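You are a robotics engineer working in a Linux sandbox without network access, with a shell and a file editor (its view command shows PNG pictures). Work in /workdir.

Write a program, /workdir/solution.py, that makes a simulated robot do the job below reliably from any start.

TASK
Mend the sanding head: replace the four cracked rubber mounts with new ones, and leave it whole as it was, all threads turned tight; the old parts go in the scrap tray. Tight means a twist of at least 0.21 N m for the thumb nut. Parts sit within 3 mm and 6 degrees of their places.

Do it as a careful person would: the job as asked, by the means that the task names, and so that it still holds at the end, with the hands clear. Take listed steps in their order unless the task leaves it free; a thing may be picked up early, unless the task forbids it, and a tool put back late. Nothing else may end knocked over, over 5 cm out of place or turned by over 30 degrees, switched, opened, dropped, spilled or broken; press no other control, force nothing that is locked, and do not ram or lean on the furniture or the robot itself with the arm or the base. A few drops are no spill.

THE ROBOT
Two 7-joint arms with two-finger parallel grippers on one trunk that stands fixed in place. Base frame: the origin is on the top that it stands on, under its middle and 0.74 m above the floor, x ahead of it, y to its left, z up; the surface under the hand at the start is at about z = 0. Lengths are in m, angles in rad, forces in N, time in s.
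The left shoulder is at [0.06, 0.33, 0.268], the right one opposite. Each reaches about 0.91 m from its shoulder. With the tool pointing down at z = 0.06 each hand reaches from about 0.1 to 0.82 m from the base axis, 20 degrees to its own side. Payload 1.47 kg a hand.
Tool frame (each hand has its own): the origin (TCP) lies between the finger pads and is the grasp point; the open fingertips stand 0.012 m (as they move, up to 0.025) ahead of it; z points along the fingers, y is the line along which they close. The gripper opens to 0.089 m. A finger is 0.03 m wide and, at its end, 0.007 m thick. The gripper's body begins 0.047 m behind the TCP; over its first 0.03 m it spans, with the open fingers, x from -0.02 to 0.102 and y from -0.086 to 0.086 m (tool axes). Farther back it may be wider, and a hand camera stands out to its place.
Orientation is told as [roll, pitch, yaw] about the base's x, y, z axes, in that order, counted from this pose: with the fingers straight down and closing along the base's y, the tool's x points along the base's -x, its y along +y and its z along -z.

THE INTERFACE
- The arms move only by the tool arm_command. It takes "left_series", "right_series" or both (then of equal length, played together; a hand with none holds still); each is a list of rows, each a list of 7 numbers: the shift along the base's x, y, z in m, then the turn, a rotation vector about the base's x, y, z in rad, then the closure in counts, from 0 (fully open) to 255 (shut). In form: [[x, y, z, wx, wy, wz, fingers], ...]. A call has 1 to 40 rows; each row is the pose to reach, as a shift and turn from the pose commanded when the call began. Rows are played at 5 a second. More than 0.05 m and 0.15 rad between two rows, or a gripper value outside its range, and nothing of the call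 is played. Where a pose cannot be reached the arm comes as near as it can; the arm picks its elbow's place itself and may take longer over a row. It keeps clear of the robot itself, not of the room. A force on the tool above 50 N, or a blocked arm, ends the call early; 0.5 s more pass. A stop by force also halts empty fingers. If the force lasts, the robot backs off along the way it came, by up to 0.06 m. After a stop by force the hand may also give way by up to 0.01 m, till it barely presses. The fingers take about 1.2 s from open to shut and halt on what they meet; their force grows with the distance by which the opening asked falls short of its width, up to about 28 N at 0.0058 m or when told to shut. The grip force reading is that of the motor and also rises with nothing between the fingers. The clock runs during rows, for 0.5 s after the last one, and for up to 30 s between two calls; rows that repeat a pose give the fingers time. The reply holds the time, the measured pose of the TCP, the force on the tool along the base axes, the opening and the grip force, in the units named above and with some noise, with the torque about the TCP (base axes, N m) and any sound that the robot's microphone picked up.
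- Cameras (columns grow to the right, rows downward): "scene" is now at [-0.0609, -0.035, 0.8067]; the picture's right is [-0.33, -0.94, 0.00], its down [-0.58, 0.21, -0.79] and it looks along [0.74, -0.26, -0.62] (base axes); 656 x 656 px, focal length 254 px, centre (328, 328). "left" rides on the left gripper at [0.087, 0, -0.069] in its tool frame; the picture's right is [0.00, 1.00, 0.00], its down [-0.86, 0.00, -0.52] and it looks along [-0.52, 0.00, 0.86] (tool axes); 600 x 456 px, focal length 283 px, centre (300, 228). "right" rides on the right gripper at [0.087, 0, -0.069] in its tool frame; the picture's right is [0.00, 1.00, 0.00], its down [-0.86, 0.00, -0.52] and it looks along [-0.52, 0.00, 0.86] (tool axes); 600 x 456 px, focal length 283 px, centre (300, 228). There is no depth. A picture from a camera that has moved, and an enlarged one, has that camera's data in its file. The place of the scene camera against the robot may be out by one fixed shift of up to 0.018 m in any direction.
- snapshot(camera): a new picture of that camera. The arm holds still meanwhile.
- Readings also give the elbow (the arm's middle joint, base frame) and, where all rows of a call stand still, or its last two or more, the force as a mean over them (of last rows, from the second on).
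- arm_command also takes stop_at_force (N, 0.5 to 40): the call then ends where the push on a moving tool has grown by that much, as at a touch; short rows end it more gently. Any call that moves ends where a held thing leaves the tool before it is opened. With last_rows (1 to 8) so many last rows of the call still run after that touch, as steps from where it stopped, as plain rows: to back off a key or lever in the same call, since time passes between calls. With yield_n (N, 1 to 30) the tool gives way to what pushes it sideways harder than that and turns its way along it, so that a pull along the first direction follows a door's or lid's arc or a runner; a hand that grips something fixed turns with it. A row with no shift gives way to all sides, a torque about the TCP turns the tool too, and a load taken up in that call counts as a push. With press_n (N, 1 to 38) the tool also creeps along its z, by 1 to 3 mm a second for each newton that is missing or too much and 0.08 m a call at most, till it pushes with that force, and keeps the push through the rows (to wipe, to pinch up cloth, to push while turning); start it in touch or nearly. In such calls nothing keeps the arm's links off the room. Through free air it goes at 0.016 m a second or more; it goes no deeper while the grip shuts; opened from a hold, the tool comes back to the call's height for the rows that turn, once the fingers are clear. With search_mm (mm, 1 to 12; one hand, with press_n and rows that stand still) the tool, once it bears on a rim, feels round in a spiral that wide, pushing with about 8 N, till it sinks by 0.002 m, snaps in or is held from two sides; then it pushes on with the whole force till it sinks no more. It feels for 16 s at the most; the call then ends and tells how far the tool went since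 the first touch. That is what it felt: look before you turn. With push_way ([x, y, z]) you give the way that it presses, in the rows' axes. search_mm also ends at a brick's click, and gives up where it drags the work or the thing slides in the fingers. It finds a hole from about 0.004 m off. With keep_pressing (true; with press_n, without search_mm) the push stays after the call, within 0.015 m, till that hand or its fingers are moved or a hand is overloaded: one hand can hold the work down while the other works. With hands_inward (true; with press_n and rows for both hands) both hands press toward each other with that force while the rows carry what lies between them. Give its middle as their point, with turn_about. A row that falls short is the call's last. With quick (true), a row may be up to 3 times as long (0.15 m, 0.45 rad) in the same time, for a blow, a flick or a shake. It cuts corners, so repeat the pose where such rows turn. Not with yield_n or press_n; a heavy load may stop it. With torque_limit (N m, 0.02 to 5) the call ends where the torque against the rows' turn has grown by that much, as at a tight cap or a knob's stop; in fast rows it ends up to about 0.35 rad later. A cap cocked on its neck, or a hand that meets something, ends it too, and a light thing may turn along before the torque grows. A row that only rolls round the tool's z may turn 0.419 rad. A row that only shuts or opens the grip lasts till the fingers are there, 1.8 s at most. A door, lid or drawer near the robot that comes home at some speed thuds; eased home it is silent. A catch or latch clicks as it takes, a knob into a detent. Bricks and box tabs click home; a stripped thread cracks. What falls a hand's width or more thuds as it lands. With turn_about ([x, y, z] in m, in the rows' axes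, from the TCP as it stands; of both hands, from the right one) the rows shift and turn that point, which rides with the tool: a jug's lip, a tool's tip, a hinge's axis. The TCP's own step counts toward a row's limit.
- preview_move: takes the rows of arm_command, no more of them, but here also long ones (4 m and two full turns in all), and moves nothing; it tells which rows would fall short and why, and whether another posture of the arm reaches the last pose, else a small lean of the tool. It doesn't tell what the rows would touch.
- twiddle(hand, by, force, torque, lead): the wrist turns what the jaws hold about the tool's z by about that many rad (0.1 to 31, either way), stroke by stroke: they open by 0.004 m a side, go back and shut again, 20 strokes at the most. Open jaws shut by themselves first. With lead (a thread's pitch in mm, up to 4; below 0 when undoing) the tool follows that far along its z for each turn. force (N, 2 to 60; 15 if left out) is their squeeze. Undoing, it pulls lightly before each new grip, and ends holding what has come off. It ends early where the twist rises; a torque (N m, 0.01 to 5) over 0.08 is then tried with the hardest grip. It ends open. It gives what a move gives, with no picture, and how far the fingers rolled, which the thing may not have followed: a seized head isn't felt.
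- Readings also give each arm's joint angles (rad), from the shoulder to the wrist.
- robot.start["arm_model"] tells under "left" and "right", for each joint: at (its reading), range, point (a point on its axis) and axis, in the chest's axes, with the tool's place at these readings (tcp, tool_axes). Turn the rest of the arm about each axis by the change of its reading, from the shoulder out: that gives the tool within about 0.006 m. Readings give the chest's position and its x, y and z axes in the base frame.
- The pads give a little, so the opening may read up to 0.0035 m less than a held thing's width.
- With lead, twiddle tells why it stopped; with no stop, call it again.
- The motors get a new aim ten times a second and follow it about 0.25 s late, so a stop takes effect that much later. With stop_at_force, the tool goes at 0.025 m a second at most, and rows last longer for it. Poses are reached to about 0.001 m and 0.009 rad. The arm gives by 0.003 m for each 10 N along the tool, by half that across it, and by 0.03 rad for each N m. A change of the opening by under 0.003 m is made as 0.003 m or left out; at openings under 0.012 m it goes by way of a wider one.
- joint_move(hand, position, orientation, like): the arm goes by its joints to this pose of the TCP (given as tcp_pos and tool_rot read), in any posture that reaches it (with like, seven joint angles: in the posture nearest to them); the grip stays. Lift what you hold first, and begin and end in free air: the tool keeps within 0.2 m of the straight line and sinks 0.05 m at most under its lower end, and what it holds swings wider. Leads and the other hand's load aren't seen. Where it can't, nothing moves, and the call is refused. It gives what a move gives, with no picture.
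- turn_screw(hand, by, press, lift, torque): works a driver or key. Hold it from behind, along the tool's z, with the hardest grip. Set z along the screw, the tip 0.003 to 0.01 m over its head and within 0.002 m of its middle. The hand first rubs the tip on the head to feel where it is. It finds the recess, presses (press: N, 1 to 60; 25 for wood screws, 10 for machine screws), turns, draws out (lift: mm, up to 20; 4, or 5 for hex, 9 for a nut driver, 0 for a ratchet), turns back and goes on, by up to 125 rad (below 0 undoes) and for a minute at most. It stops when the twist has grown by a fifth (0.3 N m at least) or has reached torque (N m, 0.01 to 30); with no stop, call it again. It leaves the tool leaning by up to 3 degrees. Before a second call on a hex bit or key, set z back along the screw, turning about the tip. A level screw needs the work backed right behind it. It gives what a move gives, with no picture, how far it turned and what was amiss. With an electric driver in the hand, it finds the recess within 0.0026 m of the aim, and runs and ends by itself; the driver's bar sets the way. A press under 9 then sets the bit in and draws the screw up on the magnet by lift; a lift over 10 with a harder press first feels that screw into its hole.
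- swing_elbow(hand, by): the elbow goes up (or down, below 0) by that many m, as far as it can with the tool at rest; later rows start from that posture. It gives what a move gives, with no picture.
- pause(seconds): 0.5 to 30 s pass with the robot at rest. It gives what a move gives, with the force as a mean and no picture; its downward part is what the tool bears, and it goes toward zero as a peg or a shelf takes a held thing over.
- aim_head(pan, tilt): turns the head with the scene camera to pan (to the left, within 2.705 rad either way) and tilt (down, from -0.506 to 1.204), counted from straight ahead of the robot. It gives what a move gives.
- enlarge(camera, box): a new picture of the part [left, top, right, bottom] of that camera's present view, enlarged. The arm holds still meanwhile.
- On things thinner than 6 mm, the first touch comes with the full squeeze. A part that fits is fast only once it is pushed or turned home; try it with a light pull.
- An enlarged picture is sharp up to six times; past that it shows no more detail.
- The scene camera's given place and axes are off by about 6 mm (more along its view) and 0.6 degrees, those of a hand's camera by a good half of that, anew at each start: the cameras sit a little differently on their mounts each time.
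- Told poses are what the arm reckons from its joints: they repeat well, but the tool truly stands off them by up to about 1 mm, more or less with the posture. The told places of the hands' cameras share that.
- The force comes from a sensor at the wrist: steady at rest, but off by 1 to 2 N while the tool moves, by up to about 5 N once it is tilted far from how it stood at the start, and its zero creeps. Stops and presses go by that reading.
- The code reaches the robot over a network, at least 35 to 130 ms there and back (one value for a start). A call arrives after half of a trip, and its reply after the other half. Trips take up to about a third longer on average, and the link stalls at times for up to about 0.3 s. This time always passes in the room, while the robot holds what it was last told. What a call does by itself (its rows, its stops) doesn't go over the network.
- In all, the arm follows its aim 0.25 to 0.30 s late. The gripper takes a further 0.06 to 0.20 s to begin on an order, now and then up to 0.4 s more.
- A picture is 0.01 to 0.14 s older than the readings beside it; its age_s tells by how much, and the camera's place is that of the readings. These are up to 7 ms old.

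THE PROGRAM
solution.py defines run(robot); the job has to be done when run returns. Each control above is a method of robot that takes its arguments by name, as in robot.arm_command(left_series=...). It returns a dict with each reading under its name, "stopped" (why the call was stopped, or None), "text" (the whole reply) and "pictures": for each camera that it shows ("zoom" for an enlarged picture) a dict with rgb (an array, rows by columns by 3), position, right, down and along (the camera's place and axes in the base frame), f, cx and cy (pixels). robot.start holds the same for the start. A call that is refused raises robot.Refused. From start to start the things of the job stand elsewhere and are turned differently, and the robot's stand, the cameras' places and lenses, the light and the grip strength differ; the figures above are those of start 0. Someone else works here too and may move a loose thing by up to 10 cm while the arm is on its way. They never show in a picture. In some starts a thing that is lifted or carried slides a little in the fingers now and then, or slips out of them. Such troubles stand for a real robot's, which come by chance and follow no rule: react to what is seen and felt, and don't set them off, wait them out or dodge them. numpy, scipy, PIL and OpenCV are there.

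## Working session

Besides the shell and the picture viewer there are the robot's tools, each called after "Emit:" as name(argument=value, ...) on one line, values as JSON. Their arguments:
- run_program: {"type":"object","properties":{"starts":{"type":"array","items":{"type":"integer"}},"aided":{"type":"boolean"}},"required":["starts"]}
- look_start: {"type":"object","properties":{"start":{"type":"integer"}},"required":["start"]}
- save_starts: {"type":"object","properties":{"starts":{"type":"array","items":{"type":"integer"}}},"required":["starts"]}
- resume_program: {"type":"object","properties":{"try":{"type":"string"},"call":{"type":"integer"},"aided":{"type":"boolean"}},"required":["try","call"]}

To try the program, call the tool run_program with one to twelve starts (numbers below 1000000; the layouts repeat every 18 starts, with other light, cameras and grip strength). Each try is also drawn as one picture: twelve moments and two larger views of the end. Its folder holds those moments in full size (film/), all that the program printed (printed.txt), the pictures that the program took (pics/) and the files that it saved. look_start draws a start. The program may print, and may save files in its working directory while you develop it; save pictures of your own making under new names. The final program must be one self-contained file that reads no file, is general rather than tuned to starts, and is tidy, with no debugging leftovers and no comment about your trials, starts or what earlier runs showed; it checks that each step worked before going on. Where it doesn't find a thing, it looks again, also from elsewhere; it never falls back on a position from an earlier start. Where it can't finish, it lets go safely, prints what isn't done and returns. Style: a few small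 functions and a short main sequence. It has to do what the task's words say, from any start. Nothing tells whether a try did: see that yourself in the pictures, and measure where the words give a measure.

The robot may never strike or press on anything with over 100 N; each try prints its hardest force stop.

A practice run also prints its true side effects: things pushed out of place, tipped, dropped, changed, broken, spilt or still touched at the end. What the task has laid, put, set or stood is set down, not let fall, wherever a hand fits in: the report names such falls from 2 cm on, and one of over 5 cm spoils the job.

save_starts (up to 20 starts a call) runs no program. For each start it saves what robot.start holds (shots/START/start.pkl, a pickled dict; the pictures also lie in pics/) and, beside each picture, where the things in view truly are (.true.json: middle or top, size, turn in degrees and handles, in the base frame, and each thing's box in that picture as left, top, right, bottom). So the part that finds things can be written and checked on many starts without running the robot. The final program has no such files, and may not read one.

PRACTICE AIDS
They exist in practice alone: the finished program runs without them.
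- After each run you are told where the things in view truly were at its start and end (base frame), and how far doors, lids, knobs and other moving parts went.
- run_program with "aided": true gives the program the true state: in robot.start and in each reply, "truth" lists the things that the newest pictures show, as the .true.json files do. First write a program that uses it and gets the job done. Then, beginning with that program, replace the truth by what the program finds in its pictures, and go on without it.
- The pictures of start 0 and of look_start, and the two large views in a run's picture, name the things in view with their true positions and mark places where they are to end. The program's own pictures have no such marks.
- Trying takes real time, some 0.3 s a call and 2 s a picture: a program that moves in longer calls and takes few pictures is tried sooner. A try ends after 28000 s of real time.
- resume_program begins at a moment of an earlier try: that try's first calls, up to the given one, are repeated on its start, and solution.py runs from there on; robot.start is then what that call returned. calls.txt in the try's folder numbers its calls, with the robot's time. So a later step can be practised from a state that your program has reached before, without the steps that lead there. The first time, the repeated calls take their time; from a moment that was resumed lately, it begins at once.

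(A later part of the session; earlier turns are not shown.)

```bash
cd /workdir; cat dev/wrap.py; echo ------; cat ev.py; echo -----; cat dev/x_drop.py; echo ----; cat dev/sc_pad.py; echo ---; cat drop.sh; cat dr.py; ls runs | tail -5; ./build.sh
```

```text
# ======== development wrapper
import builtins, pickle, traceback, time as _time
np.set_printoptions(precision=4, suppress=True, linewidth=200)
LOG = open('log.txt', 'w')
TRUTH, DEV = {}, {}
def log(*a):
    builtins.print(*a, file=LOG, flush=True)
def print(*a):
    log('PRINT', *a); builtins.print(*a)
def _short(t):
    return f"{t['name'][:9]} {t['centre']} y{t['yaw']} t{t['tilt']}"
class Cap(BaseException):
    pass
class Spy:
    def __init__(s, robot):
        s._r = robot; s.start = robot.start; s.Refused = robot.Refused; s.n = 0; s.seen = set(); s.last = None; s.pics = []; s.t0 = _time.time(); s.tries = 0
    def __getattr__(s, name):
        f = getattr(s._r, name)
        def call(**kw):
            s.tries += 1
            if s.tries > 1600 or _time.time() - s.t0 > 3000: raise Cap
            try: r = f(**kw)
            except s.Refused as e:
                log('REFUSED', name, e); raise
            s.n += 1
            if name == "preview_move": log(f"  {s.n} preview", r["text"][:150].replace("\n", " ")); return r
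            side = next((k[:-7] for k in kw if k.endswith('_series')), kw.get('hand', DEV['job'].hand.side if name == 'pause' else None))
            opts = {k: v for k, v in kw.items() if not k.endswith('_series') and k not in ('hand', 'like', 'position', 'orientation', 'seconds')}
            if side:
                extra = [l[:170] for l in r['text'].split('\n') if not l.startswith(('time', 'left_', 'right_', 'chest', 'head pan', 'hardest press', 'stops so far')) and 'joints allow' not in l]
                g = lambda k: np.array(r[side + '_' + k]); s.last = {k: r[side + '_' + k] for k in ('tcp_pos', 'tool_rot', 'width')}
                log(f"  {s.n} {name[:7]} t={r['time']} p={g('tcp_pos')} r={g('tool_rot')} F={g('ft_force')} w={g('width')} q={g('joint angles').round(2)}", opts or '', extra or '')
                if name == 'twiddle' and 'keys' not in DEV: DEV['keys'] = 1; log('      T keys', list(r))
            else:
                log(f"  {s.n} {name}")
                h = DEV['job'].hand
                s.pics.append(dict(n=s.n, arm=s.last, truth=r.get('truth'), fix=h.fix.copy(), held=h.held.kind.name if h.held else None))
            if r.get('truth') is not None:
                TRUTH['now'] = [t for t in r['truth'] if 'centre' in t and any(k in t['name'] for k in ('pad', 'nut', 'washer', 'mount', 'tray', 'block')) and 'walnut' not in t['name']]
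                new = [_short(t) for t in TRUTH['now'] if _short(t) not in s.seen]
                s.seen.update(new)
                if new: log('      T', '; '.join(new))
            return r
        return call
NAMES = {'pad': 'sanding pad', 'plate': 'pad plate', 'washer': 'washer', 'nut': 'nut', 'old mount': 'cracked', 'lying mount': 'mount', 'new mount': 'new rubber', 'tray': 'tray', 'block': 'block'}
def _err(thing):
    c = [t for t in TRUTH.get('now', []) if NAMES[thing.kind.name] in t['name']]
    if not c: return 'no truth'
    t = min(c, key=lambda t: np.linalg.norm(np.array(t['centre'][:2]) - thing.top[:2]))
    return f"err {((thing.top[:2] - t['centre'][:2]) * 1e3).round(1)} yaw {np.degrees(wrapped(thing.yaw - np.radians(t['yaw']), np.pi / 2)) * (not thing.round):.1f} tilt {t['tilt']}"
def _hook(owner, name, before=None, after=None):
    f = owner[name] if isinstance(owner, dict) else getattr(owner, name)
    def g(*a, **k):
        memo = before(*a, **k) if before else None
        try: r = f(*a, **k)
        except Unfinished as e:
            if not getattr(e, 'told', 0): e.told = 1; log('RAISE', type(e).__name__, e, 'in', name)
            raise
        if after: after(r, memo, *a, **k)
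        return r
    g.__name__ = name
    if isinstance(owner, dict): owner[name] = g
    else: setattr(owner, name, g)
G = globals()
_hook(Job, '__init__', before=lambda s, robot: DEV.update(job=s))
_hook(G, 'match', after=lambda r, m, *a, **k: DEV.update(score=r[1]))
_hook(G, 'fit', after=lambda r, m, *a, **k: DEV.update(share=r))
_hook(G, 'find_head', after=lambda r, m, hand, guess: log('head', r[0].top, round(np.degrees(r[0].yaw), 2), _err(r[0]), 'share %.2f' % DEV['share'], 'fix', hand.fix, 'guess off %.3f' % apart(guess.top, r[0].top)))
_hook(Job, 'spot', before=lambda s, t, *a: t.top.copy(), after=lambda r, m, s, t, *a: log('spot' if r else 'NOSPOT', t.kind.name, 'score %.2f share %.2f' % (DEV['score'], DEV['share']), _err(t), 'moved %.1f' % (1e3 * apart(m, t.top))))
_hook(Job, 'search', before=lambda s, t, *a: log('SEARCH', t.kind.name), after=lambda r, m, s, t, *a: log('FOUND', t.kind.name, t.top, _err(t)))
_hook(Job, 'fetch', before=lambda s, t, *a: log('FETCH', t.kind.name, t.top), after=lambda r, *a: log('fetched'))
_hook(Job, 'tip', before=lambda s, t, p, *a: log('TIP', t.kind.name, p.top, p.yaw, a))
_hook(Job, 'right_mount', before=lambda s, t: log('RIGHT', t.kind.name, t.top), after=lambda r, m, s, t: log('righted', t.kind.name, t.top))
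_hook(Job, 'scrap', after=lambda r, m, s, t: log('scrapped score %.2f' % DEV['score']))
_hook(Job, 'find_spares', after=lambda r, m, s: log('spares', len(s.spare_mounts)))
_hook(Job, 'pick', before=lambda s, t: log('pick', t.kind.name))
_hook(Job, 'insert', before=lambda s, t: log('insert', t.kind.name))
_hook(Job, 'set_down', before=lambda s, t, *a: log('set_down', t.kind.name))
_hook(Job, 'transfer')
_hook(G, 'fit', after=lambda r, m, views, t, *a, **k: DEV.update(fitted=t))
_hook(Job, 'check_grip', after=lambda r, m, s, t: log('grip', t.kind.name, 'score %.2f share %.2f' % (DEV['score'], DEV['share']), _err(DEV['fitted']), 'off %.1f' % (1e3 * apart(DEV['fitted'].top, s.hand.position))))
_hook(Job, 'release', before=lambda s, p, *a: log('release', p.kind.name, 'dz %.1f' % (1e3 * (s.hand.position[2] - p.top[2] - p.kind.grip))))
_hook(Job, 'sits_home', after=lambda r, m, s, seat: log('home' if r else 'NOTHOME', seat.kind.name, 'dz %.1f' % (1e3 * (s.hand.position[2] - seat.top[2] - FINGERTIP - STUD * (seat.kind.name == 'new mount')))))
_hook(Bench, 'parking_place', after=lambda r, m, s, hand, kind, *a, **k: (log('park', kind.name, s.head.local(r.top)[:2], round(np.degrees(r.yaw - s.head.yaw)), 'r %.2f' % apart(r.top, hand.shoulder)), dev_map(s, r)))
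def dev_map(bench, extra):
    im = np.dstack([bench.grey * 120, bench.green * 160 + bench.grey * 80, bench.grey * 120]).astype('u1')
    bench.things.append(extra); c = bench.obstacles(); bench.things.pop(); i = np.round(bench.head.local(c)[:, :2] / bench.STEP).astype(int) + np.array(im.shape[:2]) // 2
    ok = (i >= 0).all(1) & (i < im.shape[:2]).all(1); im[i[ok, 0], i[ok, 1]] = np.c_[255 - np.minimum(c[ok, 2], .27) * 900, 0 * c[ok, 2], 255 + 0 * c[ok, 2]]
    cv2.imwrite('map.png', cv2.resize(im.transpose(1, 0, 2)[::-1], None, fx=2, fy=2, interpolation=0))
#EXTRA
_run = run
def run(robot):
    spy = DEV['spy'] = Spy(robot)
    try: _run(spy); spy.snapshot(camera=DEV['job'].hand.side)
    except (Exception, Cap): log('CRASH', traceback.format_exc()); builtins.print(traceback.format_exc()[-300:])
    j = DEV['job']
    pickle.dump(dict(pics=spy.pics, head=(j.bench.head.top, j.bench.head.yaw) if j.bench else None, gains=j.hand.gains, fix=j.hand.fix, camera=j.hand.camera), open('dev.pkl', 'wb'))
    log('END calls', spy.n, 'real', round(_time.time() - spy.t0))
------
"""ev.py runprefix [-v]: unusual events per run"""
import sys,re,glob,numpy as np
verbose='-v' in sys.argv
for d in sorted((d for a in sys.argv[1].split(',') for d in glob.glob(f'runs/{a}*')),key=lambda d:(d[5:8],int(d.split('start')[1]))):
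    out=[]; n='0'; searches=0; errs=[]; homes=[]; step=''; t=''
    for l in open(d+'/log.txt'):
        l=l.rstrip()
        if l.startswith('      T'): continue
        m=re.match(r'  (\d+) ',l)
        if m:
            n=m.group(1); searches+='search_mm' in l
            mm=re.search(r't=(\S+)',l); t=mm.group(1) if mm else t
            m=re.search(r'\[["\'].*\]$',l)
            if not m: continue
            msgs=[x[:110] for x in eval(m.group(0)) if not re.search('changed by as much|fingers rolled|strokes|heard: (pop|snap)$|went since|it sank|come off its|torque asked for|elbow',x)]
            if msgs: out.append(f"{n} [{step}] "+re.search(r'w=\S+',l).group(0)+' '+'; '.join(msgs))
            continue
        w=l.split() or ['']
        if w[0] in ('pick','insert','set_down'): step=l; continue
        if w[0] in('spot','head'):
            m=re.search(r'err \[([^\]]*)\]',l); e=np.linalg.norm(np.array(m.group(1).split(),float)) if m else 0; errs.append(e)
            m=re.search(r'moved (\S+)',l); sc=re.search(r'score (\S+)',l); sh=re.search(r'share (\S+)',l)
            if e<2.0 and (not m or float(m.group(1))<(25 if int(n)<50 else 9 if 'new' in l else 4)) and (not sc or float(sc.group(1))>0.55) and float(sh.group(1))>0.55 and not verbose: continue
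        elif w[0]=='release':
            if abs(float(w[-1]))<(2.2 if w[1]!='nut' else 4.5) and not verbose: continue
        elif w[0]=='home':
            homes.append(float(w[-1]))
            if abs(homes[-1])<1.6 and not verbose: continue
        elif w[0] in('spares','park') and not verbose: continue
        elif w[0]=='END': out.insert(0,l+f' t={t} searches {searches} homes {len(homes)} err mean %.1f'%np.mean(errs or [0])); continue
        out.append(f'{n} '+l[:150])
    print('==',d[5:],*out[:1]); 
    for o in out[1:int(sys.argv[2]) if len(sys.argv)>2 and sys.argv[2].isdigit() else 12]: print('   ',o)
-----
# practice only: opens the fingers in mid-carry to stage a fallen part for the recovery code
import random
DROP = dict(rows=None)
_play = Hand.play
def _dropping_play(s, rows, trust=0.3, **options):
    moving = np.abs(np.asarray(rows)).max() > 1e-6
    if DROP['rows'] is None or not s.held or not moving or options or s.held.kind.name not in DROP['kinds']:
        return _play(s, rows, trust, **options)
    if DROP['rows'] >= len(rows) and not (len(rows) and rows[-1][2] < -0.02):
        DROP['rows'] -= len(rows)
        return _play(s, rows, trust, **options)
    k, DROP['rows'] = min(DROP['rows'], len(rows) - 1), None
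    if DROP.get('roll'):
        s.position = s.read('tcp_pos'); s.angles = np.r_[s.read('tool_rot')[:2], s.angles[2]]
        s.level(HIGH_Z); axis = turned([1, 0, 0], s.angles[2]) * DROP['roll']
        _play(s, [[0, 0, 0, *(axis * i / 10)] for i in range(1, 11)], 1)
        log('DROP rolled', s.held.kind.name)
        s.opening = WIDE_OPEN
        return _play(s, np.zeros((1, 6)), 1)
    log('DROP', s.held.kind.name, 'row', k, 'of', len(rows))
    s.opening = s.held.kind.width + 0.008
    series = [[*map(float, row), 255.0 if i < k else 255 * (1 - s.opening / WIDE_OPEN)] for i, row in enumerate(rows)]
    series += series[-1:] * 3 if len(rows) - k < 4 else []
    reply = s.robot.arm_command(**{s.side + '_series': series})
    reply['text'] += '\nleft the tool'
    return s.note(reply, trust)
Hand.play = _dropping_play
def arm(kinds, lo=3, hi=22, roll=0):
    DROP.update(kinds=kinds, rows=random.randint(lo, hi), roll=roll)
_tr = Job.transfer
def _transfer(s, thing, deliver, *where):
    plan = DROP['plan'](thing)
    if plan: arm([thing.kind.name], **plan)
    _tr(s, thing, deliver, *where)
    if plan: log('DELIVERED', thing.kind.name, 'undropped' * (DROP['rows'] is not None))
    DROP['rows'] = None
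Job.transfer = _transfer
def _nothing(s): pass
#SCENARIO
----
DROP['plan'] = lambda thing: dict(lo=2, hi=20)
def take_apart(s):
    random.seed(float(s.bench.head.top[0]))
    for _ in range(3):
        s.transfer(s.parts[PAD], s.set_down, s.bench.parking_place(s.hand, PAD, s.parts[PAD]))
        s.transfer(s.parts[PAD], s.insert, s.bench.seat(PAD))
Job.take_apart = take_apart
Job.scrap_old_mounts = Job.fit_new_mounts = Job.put_together = _nothing
---
#!/bin/bash
cd /workdir; cat dev/x_drop.py dev/sc_$1.py > /tmp/x_extra.py; ./build.sh /tmp/x_extra.py
"""dr.py prefix: drop and recovery events"""
import sys,re,glob
for d in sorted((d for a in sys.argv[1].split(',') for d in glob.glob(f'runs/{a}*')),key=lambda d:(d[5:8],int(d.split('start')[1]))):
    print('==',d[5:]); n='0'; want=None; p=''
    key={'pad':'sanding p','plate':'pad plate','nut':'thumb nut','washer':'thick was','old':'cracked r','new':'new rubbe'}
    for l in open(d+'/log.txt'):
        l=l.rstrip(); m=re.match(r'  (\d+) ',l)
        if m:
            n=m.group(1); mm=re.search(r'p=(\[[^\]]*\])',l); p=mm.group(1) if mm else p
            if re.search('blocked|stopped by|fell short|overload',l): print('    ',n,l[l.find('w='):][:30],re.findall(r"\['.*",l)[0][:140] if "['" in l else '')
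            continue
        if l.startswith('      T'):
            if want:
                hit=[x.strip() for x in l[7:].split(';') if want in x]
                if hit and cnt<int(sys.argv[2] if len(sys.argv)>2 else 2): print('      ',n,hit[0]); cnt+=1
            continue
        w=l.split() or ['']
        if w[0]=='DROP': want=key.get(w[1],key.get(w[2])); cnt=0; print(' ',n,l,p); continue
        if w[0] in('pick','insert','set_down','release','home','spares','head','grip') or (w[0]=='spot' and not want): continue
        if w[0]=='RAISE' and 'not in the fingers' in l: continue
        if w[0]=='DELIVERED': want=None
        print('    ',n,l[:130])
024_start1
024_start11
024_start12
024_start15
024_start8
```

Emit:
run_program(starts=[54,55,56,57,58,59,60,61,62], aided=true)

```text
start 54: the program ran to its end; ended at 958 s after 412 calls; force stops 0; side effects: none; picture: runs/025_start54/film.png
truly, at the start (base frame, m): new rubber mount middle [0.39, -0.343, 0.028], turned -35.0 degrees; new rubber mount middle [0.416, -0.307, 0.028], turned -35.0 degrees; new rubber mount middle [0.442, -0.27, 0.028], turned -35.0 degrees; new rubber mount middle [0.469, -0.233, 0.028], turned -35.0 degrees; pad plate middle [0.506, -0.414, 0.109], turned -45.0 degrees; sanding pad middle [0.506, -0.414, 0.124], turned -45.0 degrees; cracked rubber mount middle [0.449, -0.383, 0.092], turned -45.0 degrees; cracked rubber mount middle [0.537, -0.47, 0.092], turned -45.0 degrees; scrap tray top [0.667, -0.493, 0.004], turned 127.0 degrees; leaflet middle [0.743, -0.223, 0.133], turned -38.0 degrees; spares block middle [0.413, -0.277, 0.008], turned -35.0 degrees; scrap tray middle [0.667, -0.493, 0.015], turned 127.0 degrees
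truly, at the end (base frame, m): new rubber mount middle [0.537, -0.47, 0.092], turned 60.0 degrees; new rubber mount middle [0.475, -0.358, 0.092], turned -90.0 degrees; new rubber mount middle [0.562, -0.445, 0.092], turned -59.0 degrees; new rubber mount middle [0.449, -0.383, 0.092], turned -75.0 degrees; pad plate middle [0.506, -0.414, 0.109], turned -45.0 degrees; thick washer middle [0.505, -0.413, 0.117], turned -45.0 degrees; thumb nut middle [0.506, -0.414, 0.126], turned -65.0 degrees; sanding pad middle [0.506, -0.414, 0.124], turned -45.0 degrees; cracked rubber mount middle [0.68, -0.462, 0.022], turned 44.0 degrees; cracked rubber mount middle [0.632, -0.5, 0.022], turned 90.0 degrees; cracked rubber mount middle [0.705, -0.493, 0.022], turned -162.0 degrees; cracked rubber mount middle [0.658, -0.531, 0.022], turned -43.0 degrees; scrap tray top [0.669, -0.496, 0.004], turned 128.0 degrees; spares block middle [0.413, -0.277, 0.008], turned -35.0 degrees; scrap tray middle [0.669, -0.496, 0.015], turned 128.0 degrees; leaflet middle [0.743, -0.223, 0.133], turned -38.0 degrees

start 55: the program ran to its end; ended at 1180 s after 561 calls; force stops 0; side effects: none; picture: runs/025_start55/film.png
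truly, at the start (base frame, m): new rubber mount middle [0.467, 0.289, 0.028], turned 52.0 degrees; new rubber mount middle [0.432, 0.317, 0.028], turned 52.0 degrees; new rubber mount middle [0.396, 0.345, 0.028], turned 52.0 degrees; new rubber mount middle [0.361, 0.372, 0.028], turned 52.0 degrees; pad plate middle [0.484, 0.435, 0.109], turned 45.0 degrees; sanding pad middle [0.484, 0.435, 0.124], turned 45.0 degrees; cracked rubber mount middle [0.453, 0.378, 0.092], turned 45.0 degrees; scrap tray top [0.656, 0.525, 0.004], turned 38.0 degrees; leaflet middle [0.371, 0.578, 0.133], turned 46.0 degrees; spares block middle [0.401, 0.315, 0.008], turned 52.0 degrees
truly, at the end (base frame, m): sanding pad middle [0.485, 0.435, 0.124], turned 45.0 degrees; leaflet middle [0.371, 0.578, 0.133], turned 46.0 degrees; spares block middle [0.401, 0.315, 0.008], turned 52.0 degrees; scrap tray middle [0.658, 0.524, 0.015], turned 38.0 degrees; walnut panel middle [0.682, 0.697, 0.047], turned 45.0 degrees; panel rack middle [0.7, 0.679, 0.012], turned 45.0 degrees

start 56: the program ran to its end; ended at 1154 s after 571 calls; force stops 0; side effects: none; picture: runs/025_start56/film.png
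truly, at the start (base frame, m): new rubber mount middle [0.54, 0.275, 0.028], turned 61.0 degrees; new rubber mount middle [0.501, 0.297, 0.028], turned 61.0 degrees; new rubber mount middle [0.462, 0.319, 0.028], turned 61.0 degrees; new rubber mount middle [0.422, 0.341, 0.028], turned 61.0 degrees; pad plate middle [0.484, 0.435, 0.109], turned 45.0 degrees; sanding pad middle [0.484, 0.435, 0.124], turned 45.0 degrees; scrap tray top [0.588, 0.56, 0.004], turned -82.0 degrees; spares block middle [0.472, 0.291, 0.008], turned 61.0 degrees; leaflet middle [0.287, 0.706, 0.133], turned 38.0 degrees; scrap tray middle [0.588, 0.56, 0.015], turned -82.0 degrees
truly, at the end (base frame, m): sanding pad middle [0.484, 0.434, 0.124], turned 45.0 degrees; spares block middle [0.472, 0.291, 0.008], turned 61.0 degrees; leaflet middle [0.289, 0.704, 0.133], turned 38.0 degrees

start 57: the program ran to its end; ended at 752 s after 441 calls; force stops 0; side effects: none; picture: runs/025_start57/film.png
truly, at the start (base frame, m): new rubber mount middle [0.46, 0.228, 0.028], turned 34.0 degrees; new rubber mount middle [0.435, 0.265, 0.028], turned 34.0 degrees; new rubber mount middle [0.409, 0.303, 0.028], turned 34.0 degrees; new rubber mount middle [0.384, 0.34, 0.028], turned 34.0 degrees; pad plate middle [0.484, 0.435, 0.109], turned 45.0 degrees; sanding pad middle [0.484, 0.435, 0.124], turned 45.0 degrees; cracked rubber mount middle [0.453, 0.378, 0.092], turned 45.0 degrees; cracked rubber mount middle [0.428, 0.404, 0.092], turned 45.0 degrees; cracked rubber mount middle [0.541, 0.466, 0.092], turned 45.0 degrees; scrap tray top [0.6, 0.567, 0.004], turned 54.0 degrees; spares block middle [0.405, 0.273, 0.008], turned 34.0 degrees
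truly, at the end (base frame, m): new rubber mount middle [0.46, 0.228, 0.028], turned 34.0 degrees; new rubber mount middle [0.435, 0.265, 0.028], turned 34.0 degrees; new rubber mount middle [0.515, 0.491, 0.092], turned -119.0 degrees; new rubber mount middle [0.384, 0.34, 0.028], turned 34.0 degrees; thumb nut middle [0.548, 0.251, 0.006], turned 27.0 degrees; sanding pad middle [0.346, 0.135, 0.017], turned -45.0 degrees; cracked rubber mount middle [0.564, 0.569, 0.022], turned -15.0 degrees; cracked rubber mount middle [0.588, 0.601, 0.022], turned -15.0 degrees; scrap tray top [0.6, 0.566, 0.004], turned 53.0 degrees; spares block middle [0.405, 0.273, 0.008], turned 34.0 degrees
Stopped: the new mount could not be brought to its place. Not done: fit new mounts, put together

start 58: the program ran to its end; ended at 657 s after 347 calls; force stops 0; side effects: none; picture: runs/025_start58/film.png
truly, at the start (base frame, m): new rubber mount middle [0.274, -0.42, 0.028], turned -47.0 degrees; new rubber mount middle [0.307, -0.389, 0.028], turned -47.0 degrees; new rubber mount middle [0.339, -0.359, 0.028], turned -47.0 degrees; new rubber mount middle [0.372, -0.328, 0.028], turned -47.0 degrees; pad plate middle [0.506, -0.414, 0.109], turned -45.0 degrees; sanding pad middle [0.506, -0.414, 0.124], turned -45.0 degrees; cracked rubber mount middle [0.449, -0.383, 0.092], turned -45.0 degrees; cracked rubber mount middle [0.474, -0.357, 0.092], turned -45.0 degrees; scrap tray top [0.61, -0.56, 0.004], turned -40.0 degrees; leaflet middle [0.757, -0.207, 0.133], turned -49.0 degrees; leaflet middle [0.529, 0.077, 0.811], turned -45.0 degrees; spares block middle [0.309, -0.359, 0.008], turned -47.0 degrees; scrap tray middle [0.61, -0.56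, 0.015], turned -40.0 degrees
truly, at the end (base frame, m): new rubber mount middle [0.275, -0.421, 0.028], turned -48.0 degrees; new rubber mount middle [0.308, -0.391, 0.028], turned -48.0 degrees; new rubber mount middle [0.474, -0.358, 0.092], turned -44.0 degrees; new rubber mount middle [0.562, -0.445, 0.092], turned -45.0 degrees; pad plate middle [0.482, -0.233, 0.005], turned 45.0 degrees; thick washer middle [0.683, -0.436, 0.003], turned -35.0 degrees; thumb nut middle [0.48, -0.636, 0.006], turned -51.0 degrees; sanding pad middle [0.406, -0.519, 0.017], turned -45.0 degrees; cracked rubber mount middle [0.618, -0.529, 0.022], turned 45.0 degrees; cracked rubber mount middle [0.579, -0.572, 0.022], turned 44.0 degrees; cracked rubber mount middle [0.648, -0.554, 0.022], turned -46.0 degrees; cracked rubber mount middle [0.609, -0.598, 0.022], turned -46.0 degrees; scrap tray top [0.613, -0.563, 0.004], turned -41.0 degrees; spares block middle [0.311, -0.361, 0.008], turned -48.0 degrees; scrap tray middle [0.613, -0.563, 0.015], turned -41.0 degrees; leaflet middle [0.757, -0.207, 0.133], turned -49.0 degrees
Stopped: the new mount could not be brought to its place. Not done: fit new mounts, put together

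start 59: the program ran to its end; ended at 954 s after 409 calls; force stops 0; side effects: none; picture: runs/025_start59/film.png
truly, at the start (base frame, m): new rubber mount middle [0.351, -0.393, 0.028], turned -40.0 degrees; new rubber mount middle [0.38, -0.359, 0.028], turned -40.0 degrees; new rubber mount middle [0.409, -0.325, 0.028], turned -40.0 degrees; new rubber mount middle [0.438, -0.291, 0.028], turned -40.0 degrees; pad plate middle [0.506, -0.414, 0.109], turned -45.0 degrees; sanding pad middle [0.506, -0.414, 0.124], turned -45.0 degrees; cracked rubber mount middle [0.449, -0.383, 0.092], turned -45.0 degrees; cracked rubber mount middle [0.474, -0.357, 0.092], turned -45.0 degrees; cracked rubber mount middle [0.537, -0.47, 0.092], turned -45.0 degrees; cracked rubber mount middle [0.562, -0.445, 0.092], turned -45.0 degrees; scrap tray top [0.617, -0.55, 0.004], turned -52.0 degrees; spares block middle [0.379, -0.329, 0.008], turned -40.0 degrees; leaflet middle [0.705, -0.258, 0.133], turned -47.0 degrees; scrap tray middle [0.617, -0.55, 0.015], turned -52.0 degrees
truly, at the end (base frame, m): new rubber mount middle [0.474, -0.357, 0.092], turned 166.0 degrees; new rubber mount middle [0.562, -0.445, 0.092], turned -134.0 degrees; new rubber mount middle [0.449, -0.383, 0.092], turned 45.0 degrees; pad plate middle [0.506, -0.414, 0.109], turned -45.0 degrees; sanding pad middle [0.506, -0.414, 0.124], turned -45.0 degrees; cracked rubber mount middle [0.632, -0.522, 0.022], turned 45.0 degrees; cracked rubber mount middle [0.585, -0.559, 0.022], turned 44.0 degrees; cracked rubber mount middle [0.61, -0.589, 0.022], turned -44.0 degrees; scrap tray top [0.621, -0.555, 0.004], turned -51.0 degrees; spares block middle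 [0.379, -0.329, 0.008], turned -40.0 degrees; leaflet middle [0.705, -0.258, 0.133], turned -47.0 degrees; scrap tray middle [0.621, -0.555, 0.015], turned -51.0 degrees; walnut panel middle [0.732, -0.647, 0.047], turned -45.0 degrees; walnut panel middle [0.767, -0.612, 0.047], turned -45.0 degrees; walnut panel middle [0.696, -0.682, 0.047], turned -45.0 degrees; walnut panel middle [0.803, -0.576, 0.047], turned -45.0 degrees

start 60: the program ran to its end; ended at 1035 s after 499 calls; force stops 0; side effects: none; picture: runs/025_start60/film.png
truly, at the start (base frame, m): new rubber mount middle [0.495, 0.246, 0.028], turned 46.0 degrees; new rubber mount middle [0.463, 0.277, 0.028], turned 46.0 degrees; new rubber mount middle [0.43, 0.308, 0.028], turned 46.0 degrees; new rubber mount middle [0.398, 0.339, 0.028], turned 46.0 degrees; pad plate middle [0.484, 0.435, 0.109], turned 45.0 degrees; sanding pad middle [0.484, 0.435, 0.124], turned 45.0 degrees; cracked rubber mount middle [0.515, 0.491, 0.092], turned 45.0 degrees; scrap tray top [0.634, 0.426, 0.004], turned -22.0 degrees; leaflet middle [0.328, 0.689, 0.133], turned 59.0 degrees; spares block middle [0.433, 0.278, 0.008], turned 46.0 degrees; leaflet middle [-0.006, 0.459, 0.811], turned 45.0 degrees
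truly, at the end (base frame, m): sanding pad middle [0.484, 0.435, 0.124], turned 45.0 degrees; cracked rubber mount middle [0.607, 0.406, 0.022], turned 74.0 degrees; cracked rubber mount middle [0.644, 0.39, 0.022], turned 74.0 degrees; scrap tray top [0.638, 0.425, 0.004], turned -23.0 degrees; spares block middle [0.433, 0.278, 0.008], turned 46.0 degrees; scrap tray middle [0.638, 0.425, 0.015], turned -23.0 degrees; leaflet middle [0.328, 0.689, 0.133], turned 59.0 degrees

start 61: the program ran to its end; ended at 25 s after 22 calls; force stops 0; side effects: none; picture: runs/025_start61/film.png
truly, at the start (base frame, m): new rubber mount middle [0.492, 0.23, 0.028], turned 48.0 degrees; new rubber mount middle [0.458, 0.26, 0.028], turned 48.0 degrees; new rubber mount middle [0.425, 0.29, 0.028], turned 48.0 degrees; new rubber mount middle [0.391, 0.32, 0.028], turned 48.0 degrees; pad plate middle [0.484, 0.435, 0.109], turned 45.0 degrees; sanding pad middle [0.484, 0.435, 0.124], turned 45.0 degrees; cracked rubber mount middle [0.453, 0.378, 0.092], turned 45.0 degrees; cracked rubber mount middle [0.428, 0.404, 0.092], turned 45.0 degrees; cracked rubber mount middle [0.541, 0.466, 0.092], turned 45.0 degrees; cracked rubber mount middle [0.515, 0.492, 0.092], turned 45.0 degrees; scrap tray top [0.554, 0.579, 0.004], turned -98.0 degrees; leaflet middle [0.273, 0.698, 0.133], turned 40.0 degrees; spares block middle [0.428, 0.261, 0.008], turned 48.0 degrees
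truly, at the end (base frame, m): new rubber mount middle [0.492, 0.23, 0.028], turned 48.0 degrees; new rubber mount middle [0.458, 0.26, 0.028], turned 48.0 degrees; new rubber mount middle [0.425, 0.29, 0.028], turned 48.0 degrees; new rubber mount middle [0.391, 0.32, 0.028], turned 48.0 degrees; pad plate middle [0.484, 0.435, 0.109], turned 45.0 degrees; sanding pad middle [0.484, 0.435, 0.124], turned 45.0 degrees; cracked rubber mount middle [0.453, 0.378, 0.092], turned 45.0 degrees; cracked rubber mount middle [0.428, 0.404, 0.092], turned 45.0 degrees; cracked rubber mount middle [0.541, 0.466, 0.092], turned 45.0 degrees; scrap tray top [0.554, 0.579, 0.004], turned -98.0 degrees; scrap tray middle [0.554, 0.579, 0.015], turned -98.0 degrees; leaflet middle [0.273, 0.698, 0.133], turned 40.0 degrees; walnut panel middle [0.647, 0.732, 0.047], turned 45.0 degrees; walnut panel middle [0.682, 0.697, 0.047], turned 45.0 degrees; spares block middle [0.428, 0.261, 0.008], turned 48.0 degrees; walnut panel middle [0.718, 0.661, 0.047], turned 45.0 degrees
Stopped: the sanding head was not found. Not done: survey, take apart, scrap old mounts, fit new mounts, put together

start 62: the program ran to its end; ended at 1004 s after 454 calls; force stops 0; side effects: none; picture: runs/025_start62/film.png
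truly, at the start (base frame, m): new rubber mount middle [0.378, -0.437, 0.028], turned -36.0 degrees; new rubber mount middle [0.404, -0.401, 0.028], turned -36.0 degrees; new rubber mount middle [0.431, -0.364, 0.028], turned -36.0 degrees; new rubber mount middle [0.457, -0.328, 0.028], turned -36.0 degrees; pad plate middle [0.541, -0.449, 0.109], turned -45.0 degrees; sanding pad middle [0.541, -0.449, 0.124], turned -45.0 degrees; cracked rubber mount middle [0.484, -0.418, 0.092], turned -45.0 degrees; cracked rubber mount middle [0.572, -0.506, 0.092], turned -45.0 degrees; scrap tray top [0.46, -0.563, 0.004], turned -124.0 degrees; scrap tray middle [0.46, -0.563, 0.015], turned -124.0 degrees; spares block middle [0.401, -0.371, 0.008], turned -36.0 degrees; leaflet middle [0.699, -0.292, 0.133], turned -48.0 degrees
truly, at the end (base frame, m): new rubber mount middle [0.597, -0.481, 0.092], turned -73.0 degrees; new rubber mount middle [0.484, -0.418, 0.092], turned 61.0 degrees; pad plate middle [0.541, -0.45, 0.109], turned -45.0 degrees; sanding pad middle [0.541, -0.45, 0.124], turned -45.0 degrees; cracked rubber mount middle [0.426, -0.563, 0.022], turned -30.0 degrees; cracked rubber mount middle [0.476, -0.597, 0.022], turned -30.0 degrees; cracked rubber mount middle [0.449, -0.531, 0.022], turned -30.0 degrees; cracked rubber mount middle [0.502, -0.567, 0.022], turned -30.0 degrees; scrap tray top [0.463, -0.564, 0.004], turned -125.0 degrees; spares block middle [0.401, -0.371, 0.008], turned -36.0 degrees; leaflet middle [0.699, -0.292, 0.133], turned -48.0 degrees; scrap tray middle [0.463, -0.564, 0.015], turned -125.0 degrees; walnut panel middle [0.767, -0.682, 0.047], turned -45.0 degrees; walnut panel middle [0.732, -0.718, 0.047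], turned -45.0 degrees; panel rack middle [0.785, -0.665, 0.012], turned -45.0 degrees; cross bar middle [0.694, -0.769, 0.015], turned -45.0 degrees
```

```bash
cd /workdir; python3 ev.py 025 30
```

```text
== 025_start54 END calls 412 real 580 t=957.9 searches 2 homes 8 err mean 0.6
    32 spot tray score 0.96 share 1.00 err [-0.7  0.1] yaw 0.0 tilt 0 moved 26.4
    131 scrapped score 0.63
    151 scrapped score 0.63
    172 scrapped score 0.68
    192 scrapped score 0.64
    314 grip plate score 0.89 share 0.85 err [-0.7  1.4] yaw 0.6 tilt 0 off 0.4
    395 grip pad score 0.79 share 0.65 err [-4.7 -2.3] yaw 0.7 tilt 0 off 5.0
== 025_start55 END calls 561 real 715 t=1179.9 searches 2 homes 8 err mean 1.0
    46 spot tray score 0.89 share 0.48 err [ 2.7 -3. ] yaw 0.2 tilt 0 moved 28.8
    50 spot block score 0.79 share 1.00 err [-0.5 -0.7] yaw -0.3 tilt 0 moved 5.9
    158 spot tray score 0.90 share 0.48 err [ 2.5 -3.1] yaw 0.1 tilt 0 moved 0.2
    171 scrapped score 0.63
    194 scrapped score 0.60
    217 scrapped score 0.59
    240 scrapped score 0.67
    251 [pick new mount] w=0.0416 left hand out of reach, approached as far as the arm can: row 1
    320 spot new mount score 0.52 share 0.88 err [-0.3  0.4] yaw -0.0 tilt 0 moved 8.6
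    321 [pick new mount] w=0.0 left hand out of reach, approached as far as the arm can: row 1
    390 grip plate score 0.87 share 0.81 err [-0.8 -0.8] yaw -0.4 tilt 0 off 1.4
    417 RAISE Lost the washer is not in the fingers in pick
    418 SEARCH washer
    445 FOUND washer [0.5547 0.2907 0.006 ] err [-0.3  0.7] yaw 0.0 tilt 0
    541 grip pad score 0.81 share 0.66 err [2.8 2.2] yaw -0.5 tilt 0 off 3.8
== 025_start56 END calls 571 real 737 t=1153.5 searches 2 homes 8 err mean 1.4
    45 spot tray score 0.95 share 0.99 err [ 0.3 -1.1] yaw -0.2 tilt 0 moved 25.0
    50 spot block score 0.78 share 0.48 err [-4.7  1.4] yaw -0.1 tilt 0 moved 8.2
    162 [set_down old mount] w=0.0415 heard: thud
    164 RAISE Lost the old mount is not in the tray in scrap
    165 SEARCH old mount
    191 spot old mount score 0.58 share 0.27 err [-3.9 -3.1] yaw 0.0 tilt 90 moved 3.9
    191 FOUND old mount [0.5741 0.5649 0.03  ] err [-3.9 -3.1] yaw 0.0 tilt 90
    197 RIGHT old mount [0.5741 0.5649 0.0185]
    208 spot lying mount score 0.85 share 0.66 err [ 1.1 -0.6] yaw 0.2 tilt 90 moved 5.5
    208 righted lying mount [0.5791 0.5674 0.0185]
    235 scrapped score 0.84
    259 scrapped score 0.60
    280 scrapped score 0.65
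    305 scrapped score 0.66
    311 spot block score 0.81 share 0.49 err [-5.   0.8] yaw -0.0 tilt 0 moved 0.6
    343 spot block score 0.83 share 0.94 err [-0.3 -0.7] yaw -0.2 tilt 0 moved 4.9
    449 grip plate score 0.85 share 0.36 err [ 0. -1.] yaw 0.1 tilt 0 off 0.2
    511 [insert nut] w=0.0273 the left forearm leant on something, up to 22 N; stopped: the arm was blocked (forearm on something outside); the commanded pose is now the measured one
    512 [insert nut] w=0.0307 the left forearm leant on something, up to 57 N; stopped in row 2 (left hand): the arm was blocked (forearm on something outside); the commanded pose is now th
    513 [insert nut] w=0.0279 the left forearm leant on something, up to 30 N
    526 [insert nut] w=0.0 left hand out of reach, approached as far as the arm can: row 1
    550 grip pad score 0.76 share 0.42 err [-2.8 -4. ] yaw 0.0 tilt 0 off 4.7
== 025_start57 END calls 441 real 462 t=751.9 searches 1 homes 1 err mean 1.1
    46 spot tray score 0.89 share 0.48 err [-4.3  2.7] yaw -0.3 tilt 0 moved 22.5
    53 NOSPOT block score 0.39 share 0.48 err [-0.4 -3.2] yaw 1.0 tilt 0 moved 0.0
    53 SEARCH block
    85 FOUND block [0.4051 0.2726 0.016 ] err [ 0.1 -0.4] yaw -0.3 tilt 0
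    190 spot tray score 0.89 share 0.48 err [-4.4  2.5] yaw -0.3 tilt 0 moved 0.2
    201 scrapped score 0.68
    213 spot tray score 0.92 share 0.99 err [-0.3 -0.4] yaw -0.3 tilt 0 moved 6.2
    224 scrapped score 0.61
    247 scrapped score 0.62
    272 scrapped score 0.64
    283 NOSPOT new mount score 0.43 share 0.15 err [-1.9 -0.1] yaw -0.0 tilt 0 moved 1.2
    283 RAISE Lost the new mount is not where it was left in pick
    290 NOSPOT new mount score 0.48 share 0.40 err [-1.6  0.3] yaw -0.0 tilt 0 moved 2.7
    290 RAISE Lost the new mount is not where it was left in pick
    295 spot block score 0.57 share 0.55 err [-0.3 -0.8] yaw -0.3 tilt 0 moved 0.5
    298 spot new mount score 0.57 share 0.54 err [-0.8  0.5] yaw -0.0 tilt 0 moved 1.4
    329 [pick new mount] w=0.0 left hand out of reach, approached as far as the arm can: row 1
    332 NOSPOT new mount score 0.35 share 0.65 err [-1.2  0.3] yaw -0.0 tilt 0 moved 0.0
    332 RAISE Lost the new mount is not where it was left in pick
    334 [pick new mount] w=0.0301 left hand out of reach, approached as far as the arm can: row 1
    337 NOSPOT block score 0.28 share 0.65 err [ 0.1 -0.8] yaw -0.1 tilt 0 moved 0.0
    337 SEARCH block
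    370 NOSPOT block score 0.19 share 0.65 err [-0.6  2. ] yaw -0.1 tilt 0 moved 0.0
    374 spot block score 0.48 share 0.55 err [-0.  -0.7] yaw -0.2 tilt 0 moved 2.7
    374 FOUND block [0.405  0.2723 0.016 ] err [-0.  -0.7] yaw -0.2 tilt 0
    377 NOSPOT new mount score 0.39 share 0.55 err [-1.4  1.6] yaw -0.0 tilt 0 moved 0.0
    377 RAISE Lost the new mount is not where it was left in pick
    381 spot block score 0.49 share 0.51 err [-0.3 -0.6] yaw -0.4 tilt 0 moved 0.3
    384 NOSPOT new mount score 0.36 share 0.51 err [-1.6  0.6] yaw -0.0 tilt 0 moved 0.0
== 025_start58 END calls 347 real 404 t=657.0 searches 1 homes 2 err mean 3.1
    32 spot tray score 0.95 share 1.00 err [-0.8  0.6] yaw -0.6 tilt 0 moved 25.4
    35 NOSPOT block score 0.75 share 0.26 err [ 0.4 -0.3] yaw -0.1 tilt 0 moved 9.1
    35 SEARCH block
    55 spot block score 0.80 share 0.21 err [-0.3 -0.9] yaw -0.1 tilt 0 moved 4.4
    55 FOUND block [ 0.3087 -0.3599  0.016 ] err [-0.3 -0.9] yaw -0.1 tilt 0
    153 scrapped score 0.62
    173 scrapped score 0.67
    193 scrapped score 0.61
    213 scrapped score 0.62
    216 spot block score 0.82 share 0.39 err [ 0.3 -0.5] yaw -0.1 tilt 0 moved 0.7
    243 spot block score 0.85 share 0.31 err [ 0.2 -0.5] yaw -0.1 tilt 0 moved 0.1
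    246 spot new mount score 0.51 share 0.60 err [ 4.2 -0.2] yaw -0.0 tilt 0 moved 1.5
    271 spot block score 0.84 share 0.41 err [-0.3  0.6] yaw 0.2 tilt 0 moved 1.7
    274 spot new mount score 0.69 share 0.69 err [10.  -1.2] yaw 0.0 tilt 0 moved 4.5
    279 RAISE Lost the new mount is not where it was seen in pick
    284 spot block score 0.87 share 0.36 err [-0.   0.1] yaw 0.2 tilt 0 moved 0.6
    287 spot new mount score 0.69 share 0.69 err [ 9.  -1.4] yaw 0.0 tilt 0 moved 5.4
    292 RAISE Lost the new mount is not where it was seen in pick
    297 spot block score 0.88 share 0.39 err [-0.1  0.4] yaw 0.2 tilt 0 moved 0.3
    300 spot new mount score 0.69 share 0.69 err [ 9.  -1.4] yaw 0.0 tilt 0 moved 5.7
    305 RAISE Lost the new mount is not where it was seen in pick
    310 spot block score 0.87 share 0.41 err [0.1 0.2] yaw 0.2 tilt 0 moved 0.3
    313 spot new mount score 0.70 share 0.69 err [ 9.7 -1.3] yaw 0.0 tilt 0 moved 5.3
    318 RAISE Lost the new mount is not where it was seen in pick
    323 spot block score 0.87 share 0.41 err [0.2 0.6] yaw 0.2 tilt 0 moved 0.4
    326 spot new mount score 0.73 share 0.69 err [ 9.8 -1.5] yaw 0.0 tilt 0 moved 4.7
    331 RAISE Lost the new mount is not where it was seen in pick
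    336 spot block score 0.87 share 0.41 err [-0.2  0.1] yaw 0.2 tilt 0 moved 0.6
    339 spot new mount score 0.72 share 0.69 err [ 9.8 -1.6] yaw 0.0 tilt 0 moved 4.5
== 025_start59 END calls 409 real 589 t=953.5 searches 1 homes 8 err mean 0.6
    32 spot tray score 0.95 share 1.00 err [ 0.1 -1.2] yaw 0.0 tilt 0 moved 25.4
    131 scrapped score 0.69
    151 scrapped score 0.64
    171 scrapped score 0.68
    191 scrapped score 0.67
    312 grip plate score 0.89 share 0.88 err [-0.3 -0.4] yaw -0.6 tilt 0 off 0.5
    392 grip pad score 0.87 share 0.65 err [-3.1  2.7] yaw -0.6 tilt 0 off 4.4
== 025_start60 END calls 499 real 632 t=1035.2 searches 0 homes 8 err mean 1.7
    42 spot tray score 0.96 share 0.94 err [ 0.6 -2. ] yaw -0.6 tilt 0 moved 23.0
    156 spot tray score 0.97 share 0.98 err [ 0.9 -2. ] yaw -0.5 tilt 0 moved 0.2
    166 scrapped score 0.67
    187 scrapped score 0.71
    210 scrapped score 0.68
    232 scrapped score 0.68
    370 spot plate score 0.89 share 1.00 err [ 0.6 -2.7] yaw -0.6 tilt 0 moved 0.6
    377 grip plate score 0.87 share 0.60 err [ 1.3 -1.4] yaw -0.9 tilt 0 off 0.6
    400 spot washer score 0.72 share 1.00 err [-0.8 -2.2] yaw -0.0 tilt 0 moved 0.4
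    431 spot nut score 0.80 share 1.00 err [-1.9 -1.8] yaw -0.0 tilt 0 moved 0.9
    470 spot pad score 0.97 share 1.00 err [-1.2 -1.6] yaw -0.5 tilt 0 moved 0.8
    478 grip pad score 0.78 share 0.41 err [-4.6 -4.1] yaw -0.3 tilt 0 off 4.2
== 025_start61 END calls 22 real 15 t=24.8 searches 0 homes 0 err mean 0.0
    20 RAISE Unfinished the sanding head was not found in find_head
    20 PRINT Stopped: the sanding head was not found. Not done: survey, take apart, scrap old mounts, fit new mounts, put together
== 025_start62 END calls 454 real 611 t=1003.3 searches 1 homes 8 err mean 1.0
    32 spot tray score 0.89 share 0.48 err [ 3.4 -3.2] yaw -0.0 tilt 0 moved 28.9
    79 [set_down nut] w=0.0 stopped in row 5 (right hand): the held thing left the tool; the commanded pose is now the measured one
    79 RAISE Lost the nut is not in the fingers in set_down
    80 SEARCH nut
    101 spot nut score 0.84 share 1.00 err [ 0.8 -0.3] yaw -0.0 tilt 0 moved 7.7
    101 FOUND nut [ 0.3368 -0.0673  0.012 ] err [ 0.8 -0.3] yaw -0.0 tilt 0
    167 spot tray score 0.89 share 0.48 err [ 3.4 -3.2] yaw -0.1 tilt 0 moved 0.0
    177 scrapped score 0.64
    197 scrapped score 0.62
    217 scrapped score 0.63
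    237 scrapped score 0.64
    357 grip plate score 0.74 share 0.46 err [-1.6 -1.4] yaw 0.1 tilt 0 off 1.3
    437 grip pad score 0.84 share 0.64 err [-3.3  2.9] yaw -0.3 tilt 0 off 4.9
```

```bash
cd /workdir; cut -c1-220 runs/025_start61/log.txt | head -50; ls runs/025_start61/pics
```

```text
  1 arm_com t=1.1 p=[0.1525 0.6086 0.3043] r=[0. 0. 0.] F=[ 0.3 -0.1  0.1] w=0.0887 q=[-1.8  -0.71  0.39  2.38  0.26  1.44  1.61]  
      T new rubbe [0.492, 0.23, 0.028] y48.0 t0; new rubbe [0.458, 0.26, 0.028] y48.0 t0; new rubbe [0.425, 0.29, 0.028] y48.0 t0; new rubbe [0.391, 0.32, 0.028] y48.0 t0; pad plate [0.484, 0.435, 0.109] y45.0 t0; sandin
  2 arm_com t=3.2 p=[0.3899 0.5983 0.3053] r=[-0.002  0.002  0.002] F=[0.2 0.2 0. ] w=0.0887 q=[-1.85 -0.38  1.    2.    0.32  1.36  2.19]  
      T scrap tra [0.554, 0.579, 0.015] y-98.0 t0
  3 swing_e t=4.4 p=[0.3896 0.598  0.3056] r=[0. 0. 0.] F=[-0.3 -0.3  0. ] w=0.0887 q=[-2.09 -0.57  1.11  1.99  0.51  1.45  2.02] {'by': -0.03} 
  4 arm_com t=6.9 p=[0.3889 0.5988 0.3025] r=[-0.002  0.    -1.232] F=[-0.2  0.3 -0.1] w=0.0887 q=[-1.84 -0.37  0.99  2.01  0.32  1.35  0.95]  
  5 swing_e t=8.0 p=[0.3897 0.5983 0.3023] r=[-0.002  0.    -1.231] F=[0.  0.3 0.2] w=0.0887 q=[-2.1  -0.57  1.12  1.99  0.52  1.44  0.79] {'by': -0.03} 
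  6 arm_com t=10.5 p=[0.3888 0.5982 0.3   ] r=[ 0.005 -0.002 -2.457] F=[-0.4  0.   0.1] w=0.0887 q=[-1.81 -0.36  0.97  2.02  0.31  1.35 -0.26]  
  7 pause t=11.6 p=[0.3889 0.5983 0.3   ] r=[ 0.001 -0.002 -2.457] F=[ 0.1 -0.2  0. ] w=0.0887 q=[-1.82 -0.36  0.97  2.02  0.3   1.34 -0.26]  
  8 snapshot
  9 swing_e t=13.0 p=[0.3889 0.598  0.2999] r=[ 0.    -0.002 -2.457] F=[-0.2 -0.2 -0.2] w=0.0887 q=[-2.13 -0.62  1.13  2.    0.56  1.46 -0.47] {'by': -0.03} 
  10 arm_com t=14.5 p=[0.4668 0.662  0.3003] r=[ 0.002  0.002 -2.458] F=[0.1 0.1 0.1] w=0.0887 q=[-2.71 -0.56  1.68  1.61  0.56  1.48 -0.38]  
  11 pause t=15.6 p=[0.4672 0.661  0.3001] r=[ 0.002  0.002 -2.458] F=[ 0.1 -0.2 -0.2] w=0.0887 q=[-2.71 -0.56  1.68  1.62  0.56  1.48 -0.38]  
  12 snapshot
  13 swing_e t=17.1 p=[0.4672 0.6611 0.3001] r=[ 0.002  0.002 -2.458] F=[ 0.1 -0.4 -0.1] w=0.0887 q=[-2.7  -0.74  1.53  1.6   0.74  1.58 -0.5 ] {'by': -0.03} 
  14 arm_com t=18.8 p=[0.3257 0.6767 0.2999] r=[ 0.003  0.004 -2.458] F=[-0.1  0.2 -0.2] w=0.0887 q=[-2.49 -0.7   1.19  1.95  0.65  1.51 -0.77]  
  15 pause t=19.9 p=[0.3261 0.6767 0.3   ] r=[ 0.002  0.002 -2.458] F=[ 0.1  0.2 -0.2] w=0.0887 q=[-2.49 -0.7   1.19  1.95  0.65  1.51 -0.76]  
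  16 snapshot
  17 arm_com t=21.3 p=[0.389  0.598  0.3001] r=[ 0.     0.003 -2.456] F=[ 0.1  0.  -0.1] w=0.0887 q=[-2.28 -0.83  1.13  1.98  0.73  1.59 -0.61]  
  18 arm_com t=22.6 p=[0.4525 0.5204 0.2996] r=[-0.003 -0.005 -2.456] F=[ 0.1 -0.1 -0.1] w=0.0887 q=[-2.16 -0.91  1.16  1.92  0.81  1.66 -0.43]  
  19 pause t=23.8 p=[0.4528 0.5207 0.3   ] r=[ 0.    -0.005 -2.457] F=[0.3 0.3 0. ] w=0.0887 q=[-2.16 -0.9   1.16  1.92  0.81  1.66 -0.43]  
  20 snapshot
RAISE Unfinished the sanding head was not found in find_head
PRINT Stopped: the sanding head was not found. Not done: survey, take apart, scrap old mounts, fit new mounts, put together
  21 arm_com t=24.8 p=[0.4528 0.5207 0.3   ] r=[ 0.    -0.005 -2.457] F=[ 0.3  0.5 -0.1] w=0.0887 q=[-2.16 -0.9   1.16  1.92  0.81  1.66 -0.43]  
  22 snapshot
END calls 22 real 15
000_left.json
000_left.png
000_right.json
000_right.png
000_scene.json
000_scene.png
009_left.json
009_left.png
014_left.json
014_left.png
019_left.json
019_left.png
024_left.json
024_left.png
026_left.json
026_left.png
```

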